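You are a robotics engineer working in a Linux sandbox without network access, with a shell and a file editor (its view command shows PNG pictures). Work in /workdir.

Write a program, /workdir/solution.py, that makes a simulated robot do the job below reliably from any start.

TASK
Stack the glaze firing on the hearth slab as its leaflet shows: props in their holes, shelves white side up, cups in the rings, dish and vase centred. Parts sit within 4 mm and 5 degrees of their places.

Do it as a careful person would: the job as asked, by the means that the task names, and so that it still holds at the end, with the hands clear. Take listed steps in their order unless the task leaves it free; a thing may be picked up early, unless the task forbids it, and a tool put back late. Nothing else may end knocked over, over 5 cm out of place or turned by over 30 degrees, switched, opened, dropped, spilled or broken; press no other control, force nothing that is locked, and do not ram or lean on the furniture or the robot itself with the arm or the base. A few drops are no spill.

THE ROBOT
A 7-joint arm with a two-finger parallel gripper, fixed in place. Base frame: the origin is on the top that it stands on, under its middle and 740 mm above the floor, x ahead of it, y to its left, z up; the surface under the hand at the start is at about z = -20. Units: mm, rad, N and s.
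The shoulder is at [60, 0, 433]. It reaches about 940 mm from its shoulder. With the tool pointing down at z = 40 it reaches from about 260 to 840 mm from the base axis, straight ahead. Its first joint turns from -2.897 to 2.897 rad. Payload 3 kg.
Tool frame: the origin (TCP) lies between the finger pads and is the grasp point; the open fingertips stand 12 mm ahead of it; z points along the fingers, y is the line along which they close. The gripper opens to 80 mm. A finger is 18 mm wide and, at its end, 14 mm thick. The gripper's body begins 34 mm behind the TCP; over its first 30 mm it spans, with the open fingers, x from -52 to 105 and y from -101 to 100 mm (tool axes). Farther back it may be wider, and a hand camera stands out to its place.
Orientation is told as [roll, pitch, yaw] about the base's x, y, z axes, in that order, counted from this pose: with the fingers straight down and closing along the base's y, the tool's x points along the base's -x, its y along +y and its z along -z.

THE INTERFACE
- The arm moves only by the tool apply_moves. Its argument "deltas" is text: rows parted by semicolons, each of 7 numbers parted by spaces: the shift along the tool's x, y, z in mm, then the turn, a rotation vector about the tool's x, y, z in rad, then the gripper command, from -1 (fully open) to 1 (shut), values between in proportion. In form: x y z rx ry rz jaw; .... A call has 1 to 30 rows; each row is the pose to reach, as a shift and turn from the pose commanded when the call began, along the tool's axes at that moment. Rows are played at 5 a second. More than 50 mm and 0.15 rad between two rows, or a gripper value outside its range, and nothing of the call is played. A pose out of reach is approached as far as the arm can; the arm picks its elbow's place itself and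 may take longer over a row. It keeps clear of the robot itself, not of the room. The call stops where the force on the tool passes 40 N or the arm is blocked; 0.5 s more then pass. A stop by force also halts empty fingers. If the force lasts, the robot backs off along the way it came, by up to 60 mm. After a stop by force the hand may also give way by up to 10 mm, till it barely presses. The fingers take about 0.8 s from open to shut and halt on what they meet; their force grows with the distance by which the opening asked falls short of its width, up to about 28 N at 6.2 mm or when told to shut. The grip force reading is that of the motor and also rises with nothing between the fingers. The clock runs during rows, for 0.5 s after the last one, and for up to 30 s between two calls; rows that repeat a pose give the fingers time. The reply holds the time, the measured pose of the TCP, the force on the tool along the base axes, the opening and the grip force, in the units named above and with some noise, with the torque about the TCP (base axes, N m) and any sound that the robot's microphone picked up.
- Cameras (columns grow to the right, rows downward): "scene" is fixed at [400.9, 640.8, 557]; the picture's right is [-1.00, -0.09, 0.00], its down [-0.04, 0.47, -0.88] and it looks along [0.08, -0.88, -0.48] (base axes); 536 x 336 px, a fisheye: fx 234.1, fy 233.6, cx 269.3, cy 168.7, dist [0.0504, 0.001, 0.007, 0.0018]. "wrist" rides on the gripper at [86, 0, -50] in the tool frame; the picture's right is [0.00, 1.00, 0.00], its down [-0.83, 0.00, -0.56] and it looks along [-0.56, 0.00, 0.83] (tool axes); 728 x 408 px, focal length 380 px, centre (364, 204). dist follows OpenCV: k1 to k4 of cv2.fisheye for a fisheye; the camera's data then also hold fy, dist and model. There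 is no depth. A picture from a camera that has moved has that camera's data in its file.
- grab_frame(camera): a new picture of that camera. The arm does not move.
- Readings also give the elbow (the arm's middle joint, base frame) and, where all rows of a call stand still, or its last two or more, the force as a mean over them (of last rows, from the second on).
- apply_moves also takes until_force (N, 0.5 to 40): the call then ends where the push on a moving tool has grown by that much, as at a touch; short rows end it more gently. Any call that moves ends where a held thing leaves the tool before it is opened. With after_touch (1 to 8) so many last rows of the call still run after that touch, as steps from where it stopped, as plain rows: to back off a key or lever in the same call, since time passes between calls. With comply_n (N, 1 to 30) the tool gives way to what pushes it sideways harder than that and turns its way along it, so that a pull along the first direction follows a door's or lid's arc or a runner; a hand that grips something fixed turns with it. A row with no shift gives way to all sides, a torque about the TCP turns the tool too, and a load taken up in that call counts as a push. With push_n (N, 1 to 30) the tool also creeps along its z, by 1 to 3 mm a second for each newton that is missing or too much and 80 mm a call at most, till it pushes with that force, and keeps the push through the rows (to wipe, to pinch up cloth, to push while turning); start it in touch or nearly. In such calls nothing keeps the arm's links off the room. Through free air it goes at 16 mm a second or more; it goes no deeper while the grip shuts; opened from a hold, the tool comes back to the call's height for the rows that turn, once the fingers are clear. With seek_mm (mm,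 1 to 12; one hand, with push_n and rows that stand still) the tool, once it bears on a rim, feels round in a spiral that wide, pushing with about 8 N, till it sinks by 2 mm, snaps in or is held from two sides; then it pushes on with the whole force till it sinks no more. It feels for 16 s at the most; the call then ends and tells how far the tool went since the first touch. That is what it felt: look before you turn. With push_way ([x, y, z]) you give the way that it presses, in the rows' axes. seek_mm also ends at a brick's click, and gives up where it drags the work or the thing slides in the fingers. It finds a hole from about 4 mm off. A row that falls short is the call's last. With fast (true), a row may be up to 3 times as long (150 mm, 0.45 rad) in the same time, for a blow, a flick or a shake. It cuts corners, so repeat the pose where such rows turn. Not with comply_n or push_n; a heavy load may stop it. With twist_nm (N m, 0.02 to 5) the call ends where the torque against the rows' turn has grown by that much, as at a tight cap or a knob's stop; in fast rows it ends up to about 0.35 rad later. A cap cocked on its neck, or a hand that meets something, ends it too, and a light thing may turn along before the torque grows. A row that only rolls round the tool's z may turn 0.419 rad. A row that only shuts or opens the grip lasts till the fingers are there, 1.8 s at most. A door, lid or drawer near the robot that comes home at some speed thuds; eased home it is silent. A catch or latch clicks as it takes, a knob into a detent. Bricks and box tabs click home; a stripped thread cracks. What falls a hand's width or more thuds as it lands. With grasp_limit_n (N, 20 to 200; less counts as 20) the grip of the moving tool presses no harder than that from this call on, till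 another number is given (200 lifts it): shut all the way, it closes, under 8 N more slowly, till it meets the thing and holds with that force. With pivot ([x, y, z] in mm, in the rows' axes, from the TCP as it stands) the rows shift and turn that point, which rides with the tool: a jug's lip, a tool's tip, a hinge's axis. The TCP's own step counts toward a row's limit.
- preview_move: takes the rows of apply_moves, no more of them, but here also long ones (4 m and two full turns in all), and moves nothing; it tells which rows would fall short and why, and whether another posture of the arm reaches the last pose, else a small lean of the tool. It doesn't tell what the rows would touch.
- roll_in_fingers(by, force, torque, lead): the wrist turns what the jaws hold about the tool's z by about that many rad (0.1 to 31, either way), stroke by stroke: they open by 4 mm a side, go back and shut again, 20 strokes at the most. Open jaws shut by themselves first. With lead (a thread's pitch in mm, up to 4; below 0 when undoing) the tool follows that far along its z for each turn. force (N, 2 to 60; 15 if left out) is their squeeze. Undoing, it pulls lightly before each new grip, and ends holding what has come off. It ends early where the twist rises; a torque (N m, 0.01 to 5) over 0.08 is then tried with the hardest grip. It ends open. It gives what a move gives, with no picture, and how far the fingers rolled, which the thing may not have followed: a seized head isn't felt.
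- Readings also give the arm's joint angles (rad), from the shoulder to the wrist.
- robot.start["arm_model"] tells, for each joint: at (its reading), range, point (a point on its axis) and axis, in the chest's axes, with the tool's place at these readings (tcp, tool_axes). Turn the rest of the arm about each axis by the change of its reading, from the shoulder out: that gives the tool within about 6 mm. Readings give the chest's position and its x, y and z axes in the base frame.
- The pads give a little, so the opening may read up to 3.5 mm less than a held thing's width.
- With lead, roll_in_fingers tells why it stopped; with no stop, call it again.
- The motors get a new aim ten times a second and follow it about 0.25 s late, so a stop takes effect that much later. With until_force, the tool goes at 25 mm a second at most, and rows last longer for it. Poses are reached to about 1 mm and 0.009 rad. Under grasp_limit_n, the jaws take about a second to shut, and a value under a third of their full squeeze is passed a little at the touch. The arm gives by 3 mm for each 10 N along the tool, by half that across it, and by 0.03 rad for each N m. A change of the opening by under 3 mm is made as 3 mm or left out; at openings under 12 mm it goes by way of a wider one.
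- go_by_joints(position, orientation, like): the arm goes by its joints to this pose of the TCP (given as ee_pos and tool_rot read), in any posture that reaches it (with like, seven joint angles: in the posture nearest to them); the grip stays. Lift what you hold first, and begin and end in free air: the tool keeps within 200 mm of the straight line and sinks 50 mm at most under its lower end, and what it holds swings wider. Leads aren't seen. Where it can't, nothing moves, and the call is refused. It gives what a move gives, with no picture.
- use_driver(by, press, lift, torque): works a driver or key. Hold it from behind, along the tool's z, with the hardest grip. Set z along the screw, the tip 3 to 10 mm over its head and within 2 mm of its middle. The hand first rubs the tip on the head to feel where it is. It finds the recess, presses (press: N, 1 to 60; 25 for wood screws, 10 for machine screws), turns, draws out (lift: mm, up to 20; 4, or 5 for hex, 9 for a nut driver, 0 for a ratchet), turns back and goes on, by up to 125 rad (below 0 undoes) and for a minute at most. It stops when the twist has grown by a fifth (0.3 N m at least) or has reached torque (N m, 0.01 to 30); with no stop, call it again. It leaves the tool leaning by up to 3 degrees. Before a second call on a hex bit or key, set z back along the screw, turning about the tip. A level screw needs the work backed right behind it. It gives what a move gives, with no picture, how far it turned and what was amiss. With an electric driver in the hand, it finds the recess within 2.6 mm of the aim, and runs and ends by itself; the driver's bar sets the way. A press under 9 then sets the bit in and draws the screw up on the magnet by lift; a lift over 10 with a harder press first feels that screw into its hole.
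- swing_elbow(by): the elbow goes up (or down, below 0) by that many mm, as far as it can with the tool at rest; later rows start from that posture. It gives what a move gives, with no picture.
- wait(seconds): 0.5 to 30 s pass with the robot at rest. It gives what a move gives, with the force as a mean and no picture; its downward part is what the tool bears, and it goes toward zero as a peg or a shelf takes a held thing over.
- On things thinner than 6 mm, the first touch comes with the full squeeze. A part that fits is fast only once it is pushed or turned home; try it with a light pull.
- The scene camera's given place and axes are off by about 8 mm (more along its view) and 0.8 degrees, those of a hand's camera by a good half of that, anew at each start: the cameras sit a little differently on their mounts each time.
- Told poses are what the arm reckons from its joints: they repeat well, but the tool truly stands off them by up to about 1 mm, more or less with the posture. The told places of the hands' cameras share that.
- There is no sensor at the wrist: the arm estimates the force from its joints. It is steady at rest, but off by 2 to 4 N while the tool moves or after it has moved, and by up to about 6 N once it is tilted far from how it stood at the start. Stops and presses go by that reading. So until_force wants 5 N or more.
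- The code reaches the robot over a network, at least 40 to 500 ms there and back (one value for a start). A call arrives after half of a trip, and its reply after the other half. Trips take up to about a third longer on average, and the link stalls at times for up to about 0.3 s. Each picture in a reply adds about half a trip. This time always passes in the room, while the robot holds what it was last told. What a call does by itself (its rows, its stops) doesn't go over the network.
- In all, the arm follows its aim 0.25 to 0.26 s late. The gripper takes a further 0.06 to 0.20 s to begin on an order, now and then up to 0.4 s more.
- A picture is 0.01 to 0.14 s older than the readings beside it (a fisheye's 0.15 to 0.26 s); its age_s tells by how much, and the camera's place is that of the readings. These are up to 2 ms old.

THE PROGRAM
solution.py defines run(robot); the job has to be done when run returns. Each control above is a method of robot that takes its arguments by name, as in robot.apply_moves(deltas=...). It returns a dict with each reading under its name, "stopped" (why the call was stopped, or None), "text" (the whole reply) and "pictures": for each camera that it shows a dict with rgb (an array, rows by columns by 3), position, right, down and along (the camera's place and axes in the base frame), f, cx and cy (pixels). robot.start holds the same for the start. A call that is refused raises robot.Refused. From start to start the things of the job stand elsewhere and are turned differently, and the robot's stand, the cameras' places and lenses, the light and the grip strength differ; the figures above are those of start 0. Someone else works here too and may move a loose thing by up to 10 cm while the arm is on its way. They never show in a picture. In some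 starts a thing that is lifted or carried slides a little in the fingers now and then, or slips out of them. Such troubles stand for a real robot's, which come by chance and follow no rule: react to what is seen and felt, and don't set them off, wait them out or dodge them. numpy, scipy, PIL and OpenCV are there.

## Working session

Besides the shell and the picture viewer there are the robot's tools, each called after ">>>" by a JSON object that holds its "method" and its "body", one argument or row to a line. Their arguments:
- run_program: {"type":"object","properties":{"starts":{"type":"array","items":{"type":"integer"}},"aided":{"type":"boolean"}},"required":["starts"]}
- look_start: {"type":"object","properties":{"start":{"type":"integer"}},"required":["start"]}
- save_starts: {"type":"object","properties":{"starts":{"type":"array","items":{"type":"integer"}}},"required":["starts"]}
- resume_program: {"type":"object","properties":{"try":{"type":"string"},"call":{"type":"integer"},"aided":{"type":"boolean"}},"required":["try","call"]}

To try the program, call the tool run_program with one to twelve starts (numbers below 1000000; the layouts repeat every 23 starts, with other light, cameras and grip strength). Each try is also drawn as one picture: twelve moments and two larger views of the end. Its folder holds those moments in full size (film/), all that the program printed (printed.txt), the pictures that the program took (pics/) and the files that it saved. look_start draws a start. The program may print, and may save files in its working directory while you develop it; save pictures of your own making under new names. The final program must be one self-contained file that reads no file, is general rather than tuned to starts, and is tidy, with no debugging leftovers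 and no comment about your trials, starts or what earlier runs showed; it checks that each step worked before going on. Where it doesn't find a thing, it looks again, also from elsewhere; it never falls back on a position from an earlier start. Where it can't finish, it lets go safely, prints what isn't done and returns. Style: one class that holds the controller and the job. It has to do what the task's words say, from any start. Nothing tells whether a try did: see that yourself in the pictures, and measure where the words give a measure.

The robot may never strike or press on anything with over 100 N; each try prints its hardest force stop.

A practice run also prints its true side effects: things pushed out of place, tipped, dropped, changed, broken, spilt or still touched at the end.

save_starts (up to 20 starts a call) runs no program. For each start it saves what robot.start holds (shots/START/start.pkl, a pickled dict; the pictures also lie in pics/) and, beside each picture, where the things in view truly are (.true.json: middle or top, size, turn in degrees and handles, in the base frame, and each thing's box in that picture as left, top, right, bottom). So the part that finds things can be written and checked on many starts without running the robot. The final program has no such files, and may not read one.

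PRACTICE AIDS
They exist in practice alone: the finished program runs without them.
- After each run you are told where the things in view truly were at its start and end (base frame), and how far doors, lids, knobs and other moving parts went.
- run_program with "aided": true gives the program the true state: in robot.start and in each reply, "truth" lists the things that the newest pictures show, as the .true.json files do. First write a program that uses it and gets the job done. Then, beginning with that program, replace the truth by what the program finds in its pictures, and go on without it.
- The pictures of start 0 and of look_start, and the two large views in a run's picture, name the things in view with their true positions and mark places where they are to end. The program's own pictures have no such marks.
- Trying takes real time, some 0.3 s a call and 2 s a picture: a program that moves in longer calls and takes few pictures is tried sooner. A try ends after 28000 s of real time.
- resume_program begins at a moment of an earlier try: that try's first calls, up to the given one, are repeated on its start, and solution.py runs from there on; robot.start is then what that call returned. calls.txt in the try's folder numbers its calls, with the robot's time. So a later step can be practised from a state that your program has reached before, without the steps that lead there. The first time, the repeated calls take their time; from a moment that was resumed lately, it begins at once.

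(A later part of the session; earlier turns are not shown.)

```bash
cd /workdir; export OMP_NUM_THREADS=1; sed -n '114,200p;324,372p' runs/018_start44/log.txt | cut -c1-165
```

```text
      shelf[301.9 493.2  71.9][0.7  0.7  0.17] s0.89 True [-0.1  0.2  0.9]t80
      shelf[241.8 433.   71.9][0.7  0.7  0.17] s0.88 True [-0.2 -0.   0.9]t80
      tall[650.8 436.1  31. ][0. 0. 1.] s0.90 True [-0.2  0.1  0. ]t0
      tall[514.9 506.9  31. ][0. 0. 1.] s0.89 True [-0.1  0.9  0. ]t0
      tall[402.2 424.9   4.5][0.68 0.74 0.01] s0.66 False [ 0.2  0.9 -0.5]t90
      short[287.  634.   18.5][0. 0. 1.] s0.87 True [ 0.   0.  -0.5]t0
      short[467.  680.1  -6.9][0.76 0.65 0.01] s0.75 True [-0.   1.1  0.1]t90
      short[563.  586.2  -6.7][0.7  0.72 0.01] s0.73 True [0.  0.2 0.3]t90
      cup[762.9 144.6  12.5][0. 0. 1.] s0.91 True [0.9 0.6 0.5]t0
      cup[671.5 128.2  12.5][0. 0. 1.] s0.91 True [0.5 0.2 0.5]t0
      cup[696.2  46.7  12.5][0. 0. 1.] s0.90 True [ 0.2 -0.3  0.5]t0
      dish[729.1 376.3   3.4][0.42 0.42 0.81] s0.93 True [0.1 0.3 0.4]t37
      vase[892.3 190.7  33. ][0. 0. 1.] s0.85 True [0.3 0.7 0. ]t0
STATE 65 cpu 31
    . choose_move move tall[650.8 436.1  31. ][0. 0. 1.] -> tall[492.5 280.5  52. ][0. 0. 1.] cost 0.4 lean 0 29.7s
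> take move tall[650.8 436.1  31. ][0. 0. 1.] -> tall[492.5 280.5  52. ][0. 0. 1.] cost 0.4 lean 0
      #66 t146.0 moves1 [477.3 397.5 203.8] w39.9 F [-0.8 -1.8  1.1]   
      #67 t147.5 joints [650.8 435.8 125.3] w39.9 F [-0.5 -0.8  1.2]  dq0.02 
 > sighted_shift tall[650.8 436.1  31. ][0. 0. 1.]
      #68 t148.6 wait [650.7 436.  125.7] w39.9 F [-0.7 -0.7  1.5]   
      pic v22
    . match tall [-0.1  0.4  0. ] n89 s0.98 [-0.3  0.6  0. ]t0
 < sighted_shift [-0.09  0.44  0.01]
      #70 t152.3 moves13 [650.9 436.8  56.5] w39.9 F [-0.1 -1.8  0.1]   
 > sighted_shift tall[650.8 436.1  31. ][0. 0. 1.]
      #71 t153.4 wait [650.9 436.9  56.6] w39.9 F [-0.1 -1.8 -0.1]   
      pic v23
    . match tall [-0.   0.5  0. ] n64 s0.98 [-0.2  0.6  0. ]t0
 < sighted_shift [-0.04  0.47  0.04]
      #73 t154.7 moves1 [650.9 436.8  56.6] w26.9 F [ 0.1 -1.7 -0.2]   
      #74 t155.9 moves3 [650.5 436.   66.9] w25.8 F [ 0.4 -1.1  1.6]   
      #75 t157.3 moves4 [650.4 437.1 110.5] w25.8 F [-0.7 -1.6  0.1]   
> put move tall[650.8 436.1  31. ][0. 0. 1.] -> tall[492.5 280.5  52. ][0. 0. 1.] cost 0.4 lean 0 True
 > lower stand tool[492.5 280.5  77. ][ 0.  0. -1.] q[ 0.59  0.64 -0.01  2.26  0.03  0.24 -0.76] open37 True
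      #76 t158.3 joints [642.7 426.9 110.4] w25.8 F [-0.6  0.  -0.4]  dq0.01 
      #77 t160.5 joints [526.  307.1 158.6] w25.8 F [-1.2 -1.4 -0.3]  dq0.01 
      #78 t161.5 joints [493.  280.2 121.9] w25.8 F [-0.5 -2.2 -0.3]  dq0.02 
      #79 t162.6 wait [492.7 280.4 121.7] w25.8 F [-0.8 -2.8 -0.1]   
      pic v24
    . fit_held tall[492.7 280.1  95.9][ 0. -0.  1.] 0.0s
   load tall[ 0.2  0.2 25.8][ 0.01 -0.   -1.  ] change [0.2 0. ] err [ 0.7  1.1 10.9]t0
  > stack_shift v24 [492.45 280.46  52.  ]
    . match slab [-0.   0.2  0. ] n115 s0.98 [ 3.7  3.9 12. ]t0
  < stack_shift [0.01 0.14 0.  ]
      #81 t164.9 moves7 [492.7 281.7  89.1] w25.8 F [-1.2 -1.1  2.8]   
      #82 t166.1 wait [492.6 281.7  89.1] w25.8 F [-0.4 -0.7  3. ]   
      pic v25
    . fit_held tall[492.8 281.2  63.2][-0. -0.  1.] 0.0s
   load tall[ 0.3  0.2 25.8][ 0.01 -0.   -1.  ] change [0.09 0.  ] err [ 0.8  1.2 11.2]t0
  > stack_shift v25 [492.45 280.46  52.  ]
    . match slab [ 0.1  0.2 -0. ] n85 s1.00 [ 3.8  3.9 12. ]t0
  < stack_shift [ 0.06  0.18 -0.  ]
  > touch_down tool[492.8 281.   77.8][-0.   -0.01 -1.  ] [0. 0. 1.]
      #84 t167.7 moves9 [492.3 281.2  89. ] w25.8 F [ 0.4 -1.   0.9] stopped in row 4: the force on the tool changed by as much as was asked; the commanded pose now 
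  < touch_down 11.192402673989193
  > feel_for_hole tool[492.8 281.   77.8][-0.   -0.01 -1.  ] 11.192402673989193
      #85 t168.8 moves2 [492.4 280.4  93.8] w25.8 F [ 0.5 -1.1  1. ]   
      #86 t169.8 moves2 [494.3 285.6  93.4] w25.8 F [ 0.4 -1.8  0.2]   
   > touch_down tool[494.  285.4  83. ][-0.   -0.01 -1.  ] [0. 0. 1.]
      #87 t171.7 moves9 [493.8 285.8  89.6] w25.8 F [-3.  -1.8  2.9] stopped in row 6: the force on the tool changed by as much as was asked; the commanded pose now 
   < touch_down 6.599999999999994
      #88 t172.7 moves2 [493.4 285.4  94.8] w25.8 F [-0.9  0.8  0.7]   
      #89 t173.8 moves2 [491.6 277.1  92.9] w25.8 F [-0.1 -2.   0.1]   
   > touch_down tool[491.6 276.7  83. ][-0.   -0.01 -1.  ] [0. 0. 1.]
      #90 t175.1 moves8 [491.6 276.7  92.9] w25.8 F [ 0.4 -0.9  1.5] stopped in row 4: the force on the tool changed by as much as was asked; the commanded pose now 
   < touch_down 9.900000000000006
      #91 t176.2 moves2 [491.9 276.6  98.1] w25.8 F [-1.3 -1.4  0.2]   
      #92 t177.4 moves3 [495.  289.   93.2] w25.8 F [ 0.3 -1.1 -0.6]   
   > touch_down tool[495.2 289.7  83. ][-0.   -0.01 -1.  ] [0. 0. 1.]
      #93 t178.8 moves9 [495.2 289.9  93. ] w25.8 F [-1.5 -2.3  3.1] stopped in row 4: the force on the tool changed by as much as was asked; the commanded pose now 
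   < touch_down 10.0
      #94 t179.9 moves2 [495.1 289.8  98. ] w25.8 F [ 0.2 -2.7  1.2]   
      #95 t181.3 moves4 [490.4 272.9  93.1] w25.8 F [-0.1 -0.7  0.2]   
   > touch_down tool[490.4 272.3  83. ][-0.   -0.01 -1.  ] [0. 0. 1.]
      #96 t182.8 moves9 [490.6 272.8  92.9] w25.8 F [-1.4 -1.6  1.2] stopped in row 4: the force on the tool changed by as much as was asked; the commanded pose now 
   < touch_down 9.900000000000006
  < feel_for_hole False
      #97 t184.1 moves3 [490.2 272.1 122.2] w25.8 F [-0.8 -0.9  0.6]   
 < lower touch
 > lower stand tool[492.7 280.8  77.8][-0.   -0.01 -1.  ] q[ 0.58  0.64 -0.01  2.25 -0.01  0.25 -0.72] open37 True
      #98 t185.1 joints [492.4 280.4 122.6] w25.8 F [ 0.4 -1.8  0.1]  dq0.01 
      #99 t186.3 wait [492.3 280.5 122.6] w25.8 F [ 0.4 -1.8  0.2]   
      pic v26
    . fit_held tall[492.3 280.1  96.8][-0. -0.  1.] 0.0s
   load tall[ 0.4  0.3 25.9][ 0.01 -0.   -1.  ] change [0.18 0.  ] err [ 0.3  2.1 10.8]t3
  > stack_shift v26 [492.45 280.46  52.  ]
    . match slab [0.  0.3 0. ] n116 s0.97 [ 3.7  4.  12. ]t0
 < lower touch
 > lower stand tool[651.3 437.   56.6][-0. -0. -1.] q[ 0.6   1.16  0.05  1.22 -0.07  0.77 -0.72] open37 False
      #158 t258.0 joints [525.  299.4 158.8] w25.6 F [-1.3 -1.8  1.6]  dq0.01 
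      #159 t260.3 joints [643.1 426.3 102.7] w25.6 F [ 0.2 -4.8  1.1]  dq0.02 
      #160 t261.2 joints [651.1 437.2 101.9] w25.6 F [-0.6 -2.6  0.8]  dq0.01 
      #161 t262.4 wait [650.9 437.3 101.9] w25.6 F [-0.4 -2.5 -0.2]   
      pic v32
    . fit_held tall[651.  436.6  76.5][-0. -0.  1.] 0.0s
   load tall[ 0.8  0.2 25.5][ 0.  0. -1.] change [0.1 0. ] err [ 1.   2.6 10.5]t4
      #163 t264.7 moves7 [651.5 437.   67.2] w25.8 F [-0.8 -2.8  3.9]   
      #164 t265.8 wait [651.5 437.   67.2] w25.6 F [-0.8 -2.6  3.7]   
      pic v33
    . fit_held tall[651.8 435.9  42. ][-0. -0.  1.] 0.0s
   load tall[ 0.9  0.1 25.5][ 0.  0. -1.] change [0.09 0.  ] err [ 0.8  1.9 11. ]t4
  > touch_down tool[651.1 437.   56.5][-0. -0. -1.] [0. 0. 1.]
      #166 t267.9 moves9 [651.3 437.6  67.4] w25.6 F [ 0.8 -1.5  0.1] stopped in row 6: the force on the tool changed by as much as was asked; the commanded pose now
  < touch_down 10.918108102807963
      #167 t269.3 moves4 [651.  437.  101.2] w25.6 F [ 1.4 -3.1 -1.1]   
 < lower touch
 > lower stand tool[584.5 139.   56.6][-0. -0. -1.] q[ 0.29  0.74 -0.02  2.14  0.04  0.27 -0.64] open37 False
      #168 t271.1 joints [665.6 298.3 143.8] w25.6 F [ 0.  -1.9  2. ]  dq0.01 
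      #169 t272.6 joints [584.7 138.7 101.1] w25.6 F [-0.5 -2.2  1.3]  dq0.02 
      #170 t273.8 wait [584.5 138.8 101.2] w25.6 F [-0.4 -0.8  0.5]   
      pic v34
    . fit_held tall[582.3 137.3  65.5][0.05 0.05 1.  ] 0.8s
   load tall[ 2.5  0.5 35.8][-0.07 -0.   -1.  ] change [10.48  0.07] err [0.3 0.3 0.5]t4
      #172 t275.6 moves1 [584.3 139.1 102.2] w25.6 F [-1.4 -1.7  0.8]   
 < lower grip
 > lower stand tool[743.1 254.9  66.9][ 0.05  0.05 -1.  ] q[ 0.36  1.08 -0.    1.36  0.06  0.64 -0.56] open37 False
      #173 t276.8 joints [621.2 155.4 141.5] w25.6 F [ 0.3 -2.8  0. ]  dq0.00 
      #174 t278.7 joints [733.5 246.4 110.1] w25.6 F [-0.5 -1.5  0.7]  dq0.01 
      #175 t279.6 joints [742.7 254.7 111.5] w25.6 F [-0.7 -2.7  1.1]  dq0.00 
      #176 t280.8 wait [742.7 254.8 111.8] w25.6 F [-1.1 -2.5  0.3]   
      pic v35
    . fit_held tall[742.7 255.   75.9][-0. -0.  1.] 0.0s
   load tall[ 2.5  0.5 35.8][-0.07 -0.   -1.  ] change [0.05 0.  ] err [0.7 1.  0.9]t0
      #178 t283.1 moves7 [743.5 255.3  76.9] w25.6 F [ 0.1 -1.3  0.1]   
      #179 t284.2 wait [743.5 255.3  76.9] w25.6 F [ 0.1 -1.4  0. ]   
      pic v36
    . fit_held tall[743.1 255.4  41.1][ 0. -0.  1.] 0.0s
   load tall[ 2.5  0.5 35.8][-0.07 -0.   -1.  ] change [0.02 0.  ] err [0.1 0.4 0.1]t0
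  > touch_down tool[743.1 255.   66.8][ 0.05  0.05 -1.  ] [0. 0. 1.]
      #181 t286.9 moves9 [743.5 254.6  67.5] w25.6 F [ 1.2 -1.3  3.8]   
  < touch_down 0.6564736096162989
 > release 36.9
      #182 t287.9 moves1 [742.7 254.8  65.1] w36.8 F [ 1.7 -1.8  0.6]   
      #183 t289.1 moves3 [741.4 253.9  84.5] w36.8 F [ 0.1 -2.1  0.3]   
      #184 t290.5 moves3 [739.8 251.3 135.5] w36.8 F [-0.3 -4.  -0.2]   
 ! put Setback('the tall prop would not go to its place')
```

```bash
cd /workdir; wc -l src/*.py; cat mk.sh; ls; ls runs | tail -20
```

```text
   22 src/p0_head.py
  301 src/p1_geom.py
  261 src/p2_vision.py
  331 src/p2b_find.py
  325 src/p3_plan.py
  517 src/p4_ctrl.py
    2 src/p5_run.py
 1759 total
#!/bin/sh
cd /workdir; cat src/p0_head.py src/p1_geom.py src/p2_vision.py src/p2b_find.py src/p3_plan.py src/p4_ctrl.py ${@:-src/p5_run.py} > solution.py; python3 -c "import solution"
mk.sh
pics
runs
shots
solution.py
src
src_v1
src_v2
start0
tmp
017_start31
017_start33
017_start34
017_start35
017_start37
017_start38
017_start42
017_start45
018_start26
018_start28
018_start29
018_start33
018_start39
018_start40
018_start41
018_start42
018_start43
018_start44
018_start45
018_start46
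```

```bash
cd /workdir; cat src/p0_head.py src/p1_geom.py
```

```text
"""Stacks a glaze firing on the hearth slab, in the order that its leaflet shows.

The hand camera is calibrated on the slab's rings and holes, and the parts are found by
fitting their outlines to several pictures. Every grasp and set-down is planned against a
model of the arm and the bench, and is looked at again before the job goes on.

Units are mm and rad. A pose is a position and a matrix whose columns are its axes. The
board's frame has x along the board towards the shelf racks and y towards the leaflet.
"""
import contextlib
import functools
import itertools
from types import SimpleNamespace as Record

import cv2
import numpy as np
from scipy import ndimage
from scipy.spatial.transform import Rotation

UP = np.array([0.0, 0.0, 1.0])
DEG = np.pi / 180

# ---------------------------------------------------------------- geometry


def norm(v):
    return np.linalg.norm(v, axis=-1)


def unit(v):
    return v / np.maximum(norm(v), 1e-9)[..., None]


def rot(axis, angle):
    """Rotation matrices about the x, y or z axis (0, 1, 2)."""
    c, s = np.cos(angle), np.sin(angle)
    i, j = (axis + 1) % 3, (axis + 2) % 3
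    R = np.zeros(np.shape(angle) + (3, 3))
    R[..., axis, axis] = 1
    R[..., i, i], R[..., j, j], R[..., j, i], R[..., i, j] = c, c, s, -s
    return R


def turn(vector):
    return Rotation.from_rotvec(vector).as_matrix()


def turn_of(R):
    return Rotation.from_matrix(R).as_rotvec()


def frame_along(axis):
    """Axes whose z is the given direction and whose x is level."""
    z = unit(np.asarray(axis, float))
    x = unit(np.cross(UP, z)) if abs(z[2]) < 0.99999 else np.array([1.0, 0, 0])
    x = unit(x - z * (x @ z))
    return np.column_stack([x, np.cross(z, x), z])


def heading(angle):
    return np.stack([np.cos(angle), np.sin(angle), np.zeros(np.shape(angle))], -1)


def tilt_of(axis):
    return np.arccos(np.clip(axis[..., 2], -1, 1))


def body(kind, pos, R, **more):
    return Record(kind=kind, pos=np.array(pos, float), R=np.array(R, float), **more)


def to_world(frame, points):
    return np.asarray(points, float) @ frame.R.T + frame.pos


def to_local(frame, points):
    return (np.asarray(points, float) - frame.pos) @ frame.R


def carried(frame, thing):
    """A thing given in a frame's axes, in the axes that this frame is given in."""
    return body(thing.kind, to_world(frame, thing.pos), frame.R @ thing.R)


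def relative(frame, thing):
    return body(thing.kind, to_local(frame, thing.pos), frame.R.T @ thing.R)


def shifted(pose, by):
    return body(pose.kind, pose.pos + by, pose.R)


def backed(tool, by):
    return shifted(tool, -by * tool.R[..., 2])


def inverse(pose, kind):
    return body(kind, -pose.pos @ pose.R, pose.R.T)


# ---------------------------------------------------------------- the kit and its bench

TABLE_Z, BOARD_Z, HOLDER_Z, SLAB_Z = -20.0, -8.0, -2.0, 17.0
SLAB_CORNERS = np.array([(100, 105, 0), (-100, 105, 0), (-100, -95, 0), (100, -95, 0)], float)
PEG, BARE_FOOT = 4.0, 9.0
HOLE_RADIUS, RING_RADIUS = 7.0, 22.1
SHELF_FLAT, COAT_FLAT, SHELF_HALF, SHELF_HOLE = 79.7, 76.5, 5.13, 6.3
HOLES = 64.0 * heading(np.radians([90, 210, 330]))
RINGS = 46.0 * heading(np.radians([30, 150, 270]))
RACK_X, RACK_YS, RACK_TILT = 285.0, (48.0, 133.0), 80 * DEG


def prop_profile(length):
    return [(0, 0), (3.5, 0), (6, PEG), (13.5, PEG), (13.5, length - PEG), (6, length - PEG),
            (3.5, length), (0, length)]


def centred(profile):
    profile = np.array(profile, float)
    return profile - [0, profile[:, 1].max() / 2]


# The round parts as (radius, height) from the middle of the foot over the rim, about their middle.
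PROFILES = {
    "tall": centred(prop_profile(78)),
    "short": centred(prop_profile(53)),
    "cup": centred([(0, 0), (15.5, 0), (19.4, BARE_FOOT), (21.2, 13.3), (22.4, 39.4), (21.2, 41), (18.7, 41),
                    (17.5, 39.4), (17, 30)]),
    "dish": centred([(0, 0), (18.3, 0), (27.0, 12), (28.7, 29.4), (25.5, 30), (24.1, 29.2), (23, 20)]),
    "vase": centred([(0, 0), (18.2, 0), (27.1, 18.5), (26.5, 40.7), (15.3, 65.5), (17.4, 81.3), (14, 82),
                     (12.4, 81.3), (11.5, 72)]),
}
RIMS = {"tall": (3, 4), "short": (3, 4), "cup": (1, 2, 7), "dish": (5,), "vase": (7,)}
PROPS = ("tall", "short")
HALF = {kind: profile[:, 1].max() for kind, profile in PROFILES.items()}
COUNTS = {"tall": 3, "short": 3, "cup": 3, "dish": 1, "vase": 1, "shelf": 2}


def radius_at(kind, height):
    """The outer radius of a round part at a height along its axis."""
    profile = PROFILES[kind]
    wall = profile[1:np.argmax(profile[:, 1]) + 1]
    return np.interp(height, wall[:, 1] + 1e-6 * np.arange(len(wall)), wall[:, 0])


def block(frame, low, high, name="furniture"):
    low, high = np.array(low, float), np.array(high, float)
    return body("block", to_world(frame, (low + high) / 2), frame.R, half=(high - low) / 2, name=name)


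def furniture(board, slab):
    """The slab and all that stands fixed on and beside the bench, as blocks."""
    leaflet = body("frame", to_world(board, [0, 186, TABLE_Z]), board.R @ rot(0, -30 * DEG))
    return [
        block(board, [-456, -252, -200], [1200, 420, TABLE_Z], "table"),
        block(board, [-400, -160, -60], [400, 160, BOARD_Z], "board"),
        block(board, [165, -150, -60], [375, -30, HOLDER_Z], "holder"),
        block(slab, SLAB_CORNERS[2] - 80 * UP, SLAB_CORNERS[0], "slab"),
        *[block(board, [RACK_X - 50, y - 33, -60], [RACK_X + 50, y + 6, 22], "rack") for y in RACK_YS],
        block(leaflet, [-435, 0, 0], [435, 30, 308], "leaflet"),
        block(board, [498, -190, -60], [700, 0, 8], "boxes"),
        block(board, [500, 45, -60], [700, 180, 58], "feeder"),
        block(board, [520, 180, -60], [1200, 420, 130], "twine"),
        block(board, [-1500, -300, -200], [-520, 1200, 400], "workbench"),
    ]


def distance(thing, points):
    """The signed distance from points to a block, a shelf or a round part."""
    p = to_local(thing, points)
    if thing.kind == "block":
        d = np.abs(p) - thing.half
        return norm(np.maximum(d, 0)) + np.minimum(d.max(-1), 0)
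    x, y, z = np.abs(p[..., 0]), np.abs(p[..., 1]), p[..., 2]
    if thing.kind == "shelf":
        out, over = np.maximum(x, 0.5 * x + 0.866 * y) - SHELF_FLAT, np.abs(z) - SHELF_HALF
    elif thing.kind in PROPS:
        peg = np.hypot(np.maximum(np.hypot(x, y) - 4, 0), np.maximum(np.abs(z) - HALF[thing.kind], 0))
        out, over = np.hypot(x, y) - 13.5, np.abs(z) - HALF[thing.kind] + PEG
        return np.minimum(peg, np.hypot(np.maximum(out, 0), np.maximum(over, 0))
                          + np.minimum(np.maximum(out, over), 0))
    else:
        out, over = np.hypot(x, y) - radius_at(thing.kind, z), np.abs(z) - HALF[thing.kind]
    return np.hypot(np.maximum(out, 0), np.maximum(over, 0)) + np.minimum(np.maximum(out, over), 0)


def skin(thing):
    """Points that cover a part's surface."""
    if thing.kind == "shelf":
        corners = SHELF_FLAT / 0.866 * heading((30 + 60 * np.arange(7)) * DEG)
        rim = np.concatenate([np.linspace(a, b, 7)[:-1] for a, b in zip(corners, corners[1:])])
        local = np.concatenate([rim + SHELF_HALF * UP, rim - SHELF_HALF * UP, rim[::2] * 0.65, rim[::6] * 0.3])
    else:
        half = HALF[thing.kind] - (PEG if thing.kind in PROPS else 0)
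        circle = heading(np.arange(12) * 30 * DEG)
        heights = np.linspace(0.01 - half, half - 0.01, int(half / 8) + 2)
        local = np.concatenate([circle * radius_at(thing.kind, h) + h * UP for h in heights]
                               + [np.outer([-1, 1], UP) * HALF[thing.kind]])
    return to_world(thing, local)


# ---------------------------------------------------------------- the arm

SHOULDER = np.array([60.0, 0.0, 433.0])
UPPER_ARM, FOREARM, WRIST = np.array([[82.5, 0, 316], [-82.5, 0, 384], [-88, 0, 207]])
JOINT_LOW = np.array([-2.0, -1.2, -2.8, 0.16, -2.8, -0.52, -3.58])
JOINT_HIGH = np.array([2.8, 1.67, 2.8, 2.9, 2.8, 3.05, 2.02])
STRETCHED = 0.56
TOOL_DOWN = np.diag([-1.0, 1.0, -1.0])
CAMERA_AT = np.array([86.0, 0.0, -50.0])
CAMERA_AXES = rot(1, -34.25 * DEG) @ rot(2, 90 * DEG)


def balls(xs, ys, zs, radius):
    return [(x, y, z, radius) for x in xs for y in ys for z in zs]


# Balls (x, y, z, radius) that cover the links, each in its own frame, and the hand in the tool's.
LINK_BALLS = [np.array(link, float) for link in (
    balls([0], [0, 55], [0], 57) + [(-40, 25, -50, 58), (-82, 0, -100, 58), (-82, 0, -190, 60)],
    [(0, -55, 0, 57), (-40, -25, 45, 58), (-82, 0, 100, 58)],
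    [(0, 0, -220, 58), (0, 25, -180, 52), (0, 70, -130, 40), (0, 85, -70, 42), (0, 75, 0, 57)],
    [(0, 0, 0, 54), (-45, 0, 0, 52), (-88, 0, -35, 52), (-88, 0, 10, 50)])]
HAND_BALLS = np.array(
    balls([-9, 9], np.linspace(-91, 91, 14), [-44], 10) + balls([-12, 12], np.linspace(-87, 87, 10), [-60], 14)
    + balls([-13, 13], np.linspace(-86, 86, 8), [-79], 16) + balls([0], [55, 75, 94], [-99], 12)
    + [(0, 0, -108, 36), (0, 0, -138, 48)] + balls([-24, 24], [-52, -78], [-123], 23)
    + balls([-40], [-7, 7], [-55, -76], 15) + [(95, 0, -63, 21), (70, 0, -78, 10), (48, 0, -88, 10)], float)
FINGER_BALLS = np.array([(x, y, z, 3) for x in (-6.5, 0, 6.5) for y, z in (
    (3, 9), (11, 9), (3, -2), (13, 1), (16, -6), (20, -14), (23, -22), (23, -31), (5, -14))], float)


def chain(q):
    """The frames (origin, axes) of the upper arm, forearm, forearm's end, wrist and tool."""
    R3 = rot(2, q[..., 0]) @ rot(1, q[..., 1]) @ rot(2, q[..., 2])
    R4 = R3 @ rot(1, q[..., 3])
    R5 = R4 @ rot(2, q[..., 4])
    R6 = R5 @ rot(1, q[..., 5])
    elbow = SHOULDER + R3 @ UPPER_ARM
    wrist = elbow + R4 @ FOREARM
    return (elbow, R3), (elbow, R4), (wrist, R5), (wrist, R6), (wrist + R6 @ WRIST, R6 @ rot(2, q[..., 6]))


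def tool_at(q):
    return body("tool", *chain(q)[-1])


def postures(tool):
    """The arm's postures that give a pose of the tool, one for each of many angles of the last joint."""
    q7 = np.linspace(JOINT_LOW[6], JOINT_HIGH[6], 140)
    R6 = tool.R @ rot(2, -q7)
    span = tool.pos - R6 @ WRIST - SHOULDER
    upper, fore = norm(UPPER_ARM), norm(FOREARM)
    bend = (norm(span) ** 2 - upper ** 2 - fore ** 2) / (2 * upper * fore)
    q4 = np.arccos(np.clip(bend, -1, 1)) + np.arctan2(82.5, 316) + np.arctan2(82.5, 384)
    in4, in6 = rot(1, -q4) @ UPPER_ARM + FOREARM, np.einsum("nji,nj->ni", R6, span)
    sine = -in6[:, 1] / in4[:, 0]
    ok = (np.abs(bend) < 1) & (np.abs(sine) < 1)
    q7, R6, q4, in4, in6, sine = (a[ok] for a in (q7, R6, q4, in4, in6, sine))
    found = []
    for q5 in (np.arcsin(sine), np.pi - np.arcsin(sine)):
        q6 = np.arctan2(in4[:, 0] * np.cos(q5), in4[:, 2]) - np.arctan2(in6[:, 0], in6[:, 2])
        R3 = R6 @ rot(1, -q6) @ rot(2, -q5) @ rot(1, -q4)
        q1, q3 = np.arctan2(R3[:, 1, 2], R3[:, 0, 2]), np.arctan2(R3[:, 2, 1], -R3[:, 2, 0])
        q2 = tilt_of(R3[:, :, 2])
        found += [np.c_[q1, q2, q3, q4, q5, q6, q7], np.c_[q1 + np.pi, -q2, q3 + np.pi, q4, q5, q6, q7]]
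    middle = (JOINT_LOW + JOINT_HIGH) / 2
    q = (np.vstack(found) - middle + np.pi) % (2 * np.pi) - np.pi + middle
    return q[within_limits(q) & (np.abs(q[:, 2]) < 1.9)]


def within_limits(q):
    return ((q > JOINT_LOW) & (q < JOINT_HIGH)).all(-1)


def follow(q, tool):
    """The posture that the least joint motion from q gives for a nearby pose, or None."""
    for _ in range(25):
        (elbow, R3), (_, R4), (wrist, R5), _, (tcp, R) = chain(q)
        miss = np.r_[tool.pos - tcp, 200 * turn_of(tool.R @ R.T)]
        if norm(miss) < 0.05:
            return q if within_limits(q) else None
        axes = np.array([UP, heading(q[0] + np.pi / 2), R3[:, 2], R3[:, 1], R4[:, 2], R5[:, 1], R[:, 2]])
        pivots = np.array([SHOULDER, SHOULDER, SHOULDER, elbow, wrist, wrist, tcp])
        J = np.hstack([np.cross(axes, tcp - pivots), 200 * axes]).T
        step = J.T @ np.linalg.solve(J @ J.T + 4 * np.eye(6), miss)
        q = q + step * min(1, 0.15 / np.abs(step).max())
    return None


def hand_balls(opening, load=None):
    """The balls of the hand and its fingers, with the surface of a load given in the tool's axes."""
    finger = FINGER_BALLS + [0, opening / 2, 0, 0]
    parts = [HAND_BALLS, finger, finger * [1, -1, 1, 1]]
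    if load is not None:
        parts.append(np.pad(skin(load), ((0, 0), (0, 1))))
    return np.vstack(parts)


def gap(pos, R, cover, obstacles):
    """For each of many poses, how far its balls keep from the obstacles (60 mm at the most)."""
    points = pos[..., None, :] + cover[:, :3] @ np.swapaxes(R, -1, -2)
    shape = points.shape[:-2]
    points = points.reshape(-1, len(cover), 3)
    middles = points.mean(1)
    extent = (norm(cover[:, :3] - cover[:, :3].mean(0)) + cover[:, 3]).max()
    least = np.full(len(points), 60.0)
    for thing in obstacles:
        near = distance(thing, middles) - extent < least
        if near.any():
            least[near] = np.minimum(least[near], (distance(thing, points[near]) - cover[:, 3]).min(1))
    return least.reshape(shape)


def arm_gap(q, obstacles):
    return np.min([gap(o, R, cover, obstacles) for (o, R), cover in zip(chain(q), LINK_BALLS)], 0)


def told_tool(picture):
    """The tool's pose that goes with a hand camera's told place."""
    R = Rotation.from_matrix(np.column_stack([picture["right"], picture["down"], picture["along"]])).as_matrix()
    R = R @ CAMERA_AXES.T
    return body("tool", picture["position"] - R @ CAMERA_AT, R)
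```

```bash
cd /workdir; cat src/p3_plan.py
```

```text
# ---------------------------------------------------------------- grasps and ways

GRIP_DEPTHS = {"tall": (14, 22, 32), "short": (13, 20), "cup": (5, 10, 16, 25, 33), "dish": (6, 10), "vase": (7, 50)}
SLACK, STAND_OFF = 13.0, 70.0


def gripping(point, along, closing, short_by=0.0):
    return body("tool", point - short_by * along, np.column_stack([np.cross(closing, along), closing, along]))


@functools.lru_cache(None)
def grips(kind):
    """The ways to hold a part, best first: the tool in the part's axes, the width held and a cost."""
    found = []
    if kind == "shelf":
        corners = SHELF_FLAT / 0.866 * heading(np.arange(30, 360, 60) * DEG)
        for angle, side in itertools.product(np.radians([128, 135, 143, 150, 158, 165, 172, 180]), (1, -1)):
            edge = SHELF_FLAT / np.cos((angle + 30 * DEG) % (60 * DEG) - 30 * DEG)
            tool = gripping((edge - 22) * heading(angle), -heading(angle), side * UP)
            rays = to_local(tool, corners) - CAMERA_AT
            corner_shows = (unit(rays[np.argmin(norm(rays))]) @ CAMERA_AXES[:, 2]) > np.cos(21 * DEG)
            found.append(Record(tool=tool, width=2 * SHELF_HALF, cost=2 * abs(angle - 160 * DEG) + 2.2 * ~corner_shows))
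        return sorted(found, key=lambda grip: grip.cost)
    part = body(kind, np.zeros(3), np.eye(3))
    pad = np.array([(x, 0, z) for x in np.linspace(-9, 9, 7) for z in np.linspace(-9, 12, 15)])
    for depth, lean, short_by, side in itertools.product(
            GRIP_DEPTHS[kind], np.radians(np.arange(0, 141, 10)), (0, 4, 7), (1, -1)):
        if kind == "cup" and depth > HALF[kind] and lean < 95 * DEG:
            continue
        along = -np.array([np.sin(lean), 0, np.cos(lean)])
        tool = gripping((HALF[kind] - depth) * UP, along, np.array([0.0, side, 0]), short_by)
        x, _, z = to_world(tool, pad).T
        width = 2 * np.sqrt(np.max((radius_at(kind, z) ** 2 - x ** 2) * (z < HALF[kind])))
        ways = backed(tool, np.linspace(0, 40, 6)[:, None])
        if gap(ways.pos, ways.R, hand_balls(width + SLACK), [part]).min() > 3:
            spare = depth - short_by * np.cos(lean) - PEG * (kind in PROPS)
            cost = 0.8 * lean + 0.02 * short_by ** 2 * np.sin(lean) + 0.12 * max(8 - spare, 0) + 0.01 * short_by
            if spare > -1:
                found.append(Record(tool=tool, width=width, cost=cost))
    return sorted(found, key=lambda grip: grip.cost)


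def turned_copies(thing, both_ends=False):
    """The poses in which a part looks the same."""
    turns = rot(2, np.arange(0, 360, 120 if thing.kind == "shelf" else 10) * DEG)
    if both_ends and thing.kind in PROPS:
        turns = np.concatenate([turns, rot(0, np.pi) @ turns])
    return body(thing.kind, np.tile(thing.pos, (len(turns), 1)), thing.R @ turns)


def tools_on(copies, grip):
    return body("tool", copies.pos + copies.R @ grip.tool.pos, copies.R @ grip.tool.R)


def tipped_shelves(goal, grip, tip):
    """A shelf's poses with its far hole on the peg and the held side raised, as the wide hand may need."""
    poses = []
    for R in turned_copies(goal).R:
        near = unit(R @ grip.tool.pos)
        pivot = min(to_world(goal, HOLES - SHELF_HALF * UP), key=lambda hole: hole @ near) - 13.5 * near
        tipping = turn(np.cross(near, UP) * tip)
        poses.append((pivot + tipping @ (goal.pos - pivot), tipping @ R))
    return body("shelf", *zip(*poses))


def way_out(part, obstacles):
    """The shift that lifts a part off its place, as nearly straight up as its neighbours allow."""
    if part.kind == "shelf":
        normal = part.R[:, 2]
        return 70 * unit(UP - normal * normal[2]) if abs(normal[2]) < 0.7 else 45 * UP
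    ways = np.vstack([UP] + [unit(UP + k * heading(np.arange(12) * 30 * DEG)) for k in (0.4, 1.0)])
    steps = np.array([10, 25, 40, 55])[:, None, None]
    gaps = gap(steps * ways, np.eye(3), np.pad(skin(part), ((0, 0), (0, 1))), obstacles)
    return 55 * ways[np.argmax(np.minimum(gaps / [[4], [8], [10], [10]], 1).min(0) + 1.2 * ways[:, 2])]


def crowding(tools, width, opening, lift, obstacles):
    """A cost for how near the hand comes to things as it backs off open or lifts shut; inf at a touch."""
    back = backed(tools, np.array([0, 15, 32, 50, STAND_OFF])[:, None, None])
    up = shifted(tools, np.array([0.3, 0.65, 1])[:, None, None] * lift)
    cost = 0
    for fixed, least, ample in ((True, 2.0, 6.0), (False, 2.0, 11.0)):
        things = [thing for thing in obstacles if (thing.kind == "block") == fixed]
        room = np.minimum(gap(back.pos, tools.R, hand_balls(opening), things).min(0),
                          gap(up.pos, tools.R, hand_balls(width), things).min(0))
        cost = cost + np.where(room < least, np.inf, 3 * (np.maximum(ample - room, 0) / (ample - least)) ** 2)
    return cost


def strain(q):
    """A cost for postures near a joint's end, at full stretch or with the elbow far aside."""
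    room = np.minimum(q - JOINT_LOW, JOINT_HIGH - q)
    return ((np.maximum(0.3 - room, 0) ** 2).sum(-1) * 12 + 8 * np.maximum(0.95 - q[..., 3], 0) ** 2
            + 0.5 * q[..., 2] ** 2 + 3 * np.maximum(0.3 - q[..., 1], 0) * np.abs(q[..., 2]))


def ranked_postures(tool, near, obstacles):
    """The postures for a pose that keep the arm clear, and their costs, best first."""
    q = postures(tool)
    q = q[q[:, 3] > STRETCHED]
    if not len(q):
        return q, np.zeros(0)
    room = arm_gap(q, obstacles)
    cost = strain(q) + 0.2 * norm(q - near) + 2 * (np.maximum(30 - room, 0) / 24) ** 2
    order = [i for i in np.argsort(cost) if room[i] > 6]
    return q[order], cost[order]


def best_stand(copies, grip, opening, lift, near, obstacles, limit, extra=0.0):
    """The cheapest way for the hand to be at one of a part's poses, with its postures there."""
    tools = tools_on(copies, grip)
    flange = norm(tools.pos - WRIST[2] * tools.R[..., 2] - SHOULDER)
    costs = extra + 0.6 * tilt_of(-tools.R[..., 2]) ** 2 * (copies.kind != "shelf")
    chosen = np.flatnonzero((tools.R[:, 2, 2] < 0.1) & (flange < 806) & (costs < limit))
    if not len(chosen):
        return None
    tools = body("tool", tools.pos[chosen], tools.R[chosen])
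    costs = costs[chosen] + crowding(tools, grip.width, opening, lift, obstacles)
    best = None
    for i in np.argsort(costs):
        if costs[i] >= limit:
            break
        tool = body("tool", tools.pos[i], tools.R[i])
        for q, cost in list(zip(*ranked_postures(tool, near, obstacles)))[:12:4]:
            if costs[i] + cost >= limit:
                break
            ends = [follow(q, backed(tool, STAND_OFF)), follow(q, shifted(tool, lift))]
            if all(end is not None for end in ends) and arm_gap(np.array(ends), obstacles).min() > 6:
                limit = costs[i] + cost
                best = Record(tool=tool, q=q, q_back=ends[0], q_up=ends[1], lift=lift, opening=opening,
                              cost=limit, part=body(copies.kind, copies.pos[chosen[i]], copies.R[chosen[i]]))
    return best


def plan_take(part, grip, lift, near, obstacles, limit=np.inf):
    if part.kind == "shelf":
        return plan_put(part, grip, near, obstacles, limit)
    return best_stand(turned_copies(part, both_ends=True), grip, grip.width + SLACK, lift, near, obstacles, limit)


def plan_put(goal, grip, near, obstacles, limit=np.inf):
    if goal.kind != "shelf":
        return best_stand(turned_copies(goal), grip, grip.width + 10, 45 * UP, near, obstacles, limit)
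    if goal.R[2, 2] < 0.99:
        obstacles = [thing for thing in obstacles if thing.kind != "block" or thing.name != "rack"]
        return best_stand(turned_copies(goal), grip, grip.width + SLACK, way_out(goal, []), near, obstacles, limit)
    best = None
    for tip in np.radians([0, 2, 4, 6, 7.5, 9, 11]):
        opening = grip.width + 8 + 4 * SHELF_FLAT * np.sin(tip)
        best = best_stand(tipped_shelves(goal, grip, tip), grip, opening, 35 * UP, near, obstacles,
                          best.cost if best else limit, 14 * tip) or best
    return best


def plan_move(part, goal, near, obstacles, limit=np.inf):
    """The cheapest grip with which a part can be both taken and set at a goal, or None."""
    lift, best = way_out(part, obstacles), None
    for grip in grips(part.kind):
        if grip.cost >= limit:
            break
        take = plan_take(part, grip, lift, near, obstacles, limit - grip.cost)
        put = take and plan_put(goal, grip, take.q, obstacles, limit - grip.cost - take.cost)
        if put:
            best = Record(part=part, goal=goal, grip=grip, take=take, put=put, cost=grip.cost + take.cost + put.cost)
            limit = best.cost - 0.15
    return best


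def resting_places(kind, board, obstacles):
    """For each of the roomiest spots on the board, a round part's poses there: standing, then lying."""
    xs, ys = np.arange(-360, 361, 15.0), np.arange(-110, 111, 15.0)
    spots = to_world(board, np.stack(np.broadcast_arrays(xs, ys[:, None], BOARD_Z), -1).reshape(-1, 3))
    room = np.min([distance(thing, spots + 8 * UP) for thing in obstacles
                   if thing.kind != "block" or thing.name not in ("table", "board")], 0)
    merit = np.where(room > HALF[kind] + 12, np.minimum(room, 90) - 0.2 * norm(spots - SHOULDER), -np.inf)
    yaws = np.arange(0, 360, 30) * DEG if kind in ("cup", *PROPS) else []
    places = []
    while np.isfinite(merit.max()) and len(places) < 5:
        spot = spots[merit.argmax()]
        merit[norm(spots - spot) < 80] = -np.inf
        places.append([body(kind, spot + HALF[kind] * UP, np.eye(3))] + [
            body(kind, spot + PROFILES[kind][:, 0].max() * UP, frame_along(heading(yaw))) for yaw in yaws])
    return places


def plan_detour(part, goals, board, near, obstacles, limit=18.0):
    """A move to a place on the board from which a part can go on to one of the goals, if any are given.

    A lying pot may also go on by being stood up first.
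    """
    lift, best = way_out(part, obstacles), None
    places = resting_places(part.kind, board, obstacles if goals else obstacles + [part])
    takes = [(grip, plan_take(part, grip, lift, near, obstacles, 9)) for grip in grips(part.kind)]
    takes = sorted((entry for entry in takes if entry[1]), key=lambda entry: entry[0].cost + entry[1].cost)
    aims = [(goal, 0.0) for goal in goals]
    if goals and part.kind not in PROPS and part.R[2, 2] < 0.5:
        aims += [(poses[0], 3.0) for poses in places[:2]]
    onwards = []
    for grip in grips(part.kind)[::2] if takes else []:
        cost = 8.0
        for aim, extra in aims:
            put = plan_put(aim, grip, near, obstacles, cost - extra)
            cost = put.cost + extra if put else cost
        if cost < 8:
            onwards.append((grip, grip.cost + cost))
    for poses in places if takes else []:
        for pose in poses:
            onward = np.inf if goals else 0.0
            spare = limit - takes[0][0].cost - takes[0][1].cost
            for grip, cost in onwards:
                take = plan_take(pose, grip, 55 * UP, near, obstacles, min(onward, spare) - cost)
                onward = take.cost + cost if take else onward
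            for grip, take in takes if pose is poses[0] else takes[:10]:
                put = plan_put(pose, grip, take.q, obstacles, limit - onward - grip.cost - take.cost)
                if put:
                    limit = onward + grip.cost + take.cost + put.cost
                    best = Record(part=part, goal=pose, grip=grip, take=take, put=put, cost=limit)
        if best and best.cost < 9:
            break
    return best


def in_the_way(goal, parts):
    """The loose parts that a part would meet as it comes down to a goal, or that a shelf there would bury."""
    if goal.kind == "shelf":
        return [part for part in parts if norm((part.pos - goal.pos)[:2]) < 105 and part.pos[2] > SLAB_Z]
    way = np.vstack([skin(goal), skin(goal) + 40 * UP])
    return [part for part in parts if distance(part, way).min() < 4]


def choose_move(goals, parts, fixed, board, near):
    """The next move: a part to one of the goals, by way of the board if need be, or a neighbour out of its way.

    Lying parts go first, since they leave the hand the least choice.
    """
    def without(part, things):
        return [thing for thing in things if thing is not part]

    kind, options = goals[0].kind, []
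    suited = sorted((part for part in parts if part.kind == kind),
                    key=lambda part: (abs(part.R[2, 2]) > 0.95, norm(part.pos - goals[0].pos)))
    for part in suited:
        obstacles, move = fixed + without(part, parts), None
        free = [goal for goal in goals if not in_the_way(goal, without(part, parts))]
        for goal in free:
            move = plan_move(part, goal, near, obstacles, move.cost - 0.3 if move else 12) or move
        if free and kind != "shelf" and (not move or move.cost > 7):
            move = plan_detour(part, free, board, near, obstacles, move.cost - 1.5 if move else 18) or move
        if move and move.take.cost < 2.5 and kind != "shelf":
            return move
        options += [move] if move else []
    if options:
        return min(options, key=lambda move: move.take.cost + 0.5 * move.cost)
    neighbours = sorted(((distance(part, other.pos), i) for part in suited for i, other in enumerate(parts)
                         if other is not part), key=lambda entry: entry[0])
    for part in [part for goal in goals for part in in_the_way(goal, parts)] + [parts[i] for d, i in neighbours if d < 120]:
        move = part.kind != "shelf" and plan_detour(part, [], board, near, fixed + without(part, parts))
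        if move:
            return move
    return None


def route(start, goal, cover, obstacles, ceiling):
    """Postures that lead by straight joint motions to a goal, soon rising over the ceiling; or None."""
    ends = np.array([start, goal])
    end_tools = tool_at(ends)

    def rooms(q, tools):
        return np.array([gap(tools.pos, tools.R, cover, obstacles), arm_gap(q, obstacles),
                         gap(tools.pos, tools.R, cover, [ceiling])])

    def clear(a, b, ease):
        q = np.linspace(a, b, int(np.abs(a - b).max() / 0.035) + 3)
        tools = tool_at(q)
        way = np.minimum(norm(tools.pos[:, None] - end_tools.pos), 300 * norm(q[:, None] - ends) - 3)
        wanted = (end_rooms[:, None] - 2 + np.array([0.12, 0.05, 0.3])[:, None, None] * way * ease).min(2)
        return (rooms(q, tools) > np.minimum(wanted, np.array([[28], [16], [10]]) * ease)).all()

    end_rooms = rooms(ends, end_tools)
    end_rooms -= 0.2 * np.abs(end_rooms)
    if clear(start, goal, 1.0):
        return [goal]
    random = np.random.default_rng(0)
    detours = [([0.5], [k]) for k in range(1, 9)] + [([0.08, 0.92], ks) for ks in itertools.product(range(9), repeat=2)]
    detours.sort(key=lambda detour: np.mean(detour[1]) + 0.3 * len(detour[1]))
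    for stray, (shares, lifts) in itertools.product((0, 0.1, 0.2, 0.35, 0.5), detours):
        vias = start + np.outer(shares, goal - start) + random.normal(0, stray, (len(shares), 7))
        vias[:, 1] -= 0.07 * np.array(lifts)
        way = [start, *vias, goal]
        if within_limits(vias).all() and all(clear(a, b, 1 - 1.5 * stray) for a, b in zip(way, way[1:])):
            return way[1:]
    return None


def viewpoints(target, direction, reach, wide, near, cover, obstacles):
    """Postures from which the camera sees a target about as asked, best first.

    The camera is to look along a direction from so far off, with the picture's long side
    along the direction `wide` if one is given.
    """
    random, count = np.random.default_rng(1), 2500
    spread = random.uniform(0.2, 1, (count, 1))
    ray = unit(unit(np.array(direction, float)) + random.normal(0, 0.3, (count, 3)) * spread)
    far = reach * np.exp(random.normal(0, 0.2, (count, 1)) * spread)
    side = random.normal(size=(count, 3))
    if wide is not None:
        side = 0.4 * spread * side + np.outer(random.choice([-1, 1], count), wide)
    down = unit(np.cross(ray, side))
    aside = random.normal(0, 0.12, (count, 3)) * spread * [1, 1.5, 0]
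    R = np.stack([np.cross(down, ray), down, ray], -1) @ turn(aside - [0.06, 0, 0]) @ CAMERA_AXES.T
    pos = target - far * ray - R @ CAMERA_AT
    costs = (4 * norm(ray - unit(np.array(direction, float))) + 3 * np.abs(np.log(far[:, 0] / reach))
             + 2 * norm(aside) + 0.5 * (1 + R[:, 2, 2]))
    if wide is not None:
        costs += 2 * np.abs(down @ wide)
    costs[(norm(pos - WRIST[2] * R[..., 2] - SHOULDER) > 795) | (gap(pos, R, cover, obstacles) < 25)] = np.inf
    found = []
    for i in np.argsort(costs)[:np.isfinite(costs).sum()]:
        q, cost = ranked_postures(body("tool", pos[i], R[i]), near, obstacles)
        if len(q):
            found.append((costs[i] + 0.6 * cost[0] + 0.15 * norm(q[0] - near), q[0]))
        if len(found) >= 25:
            break
    return [q for _, q in sorted(found, key=lambda entry: entry[0])]
```

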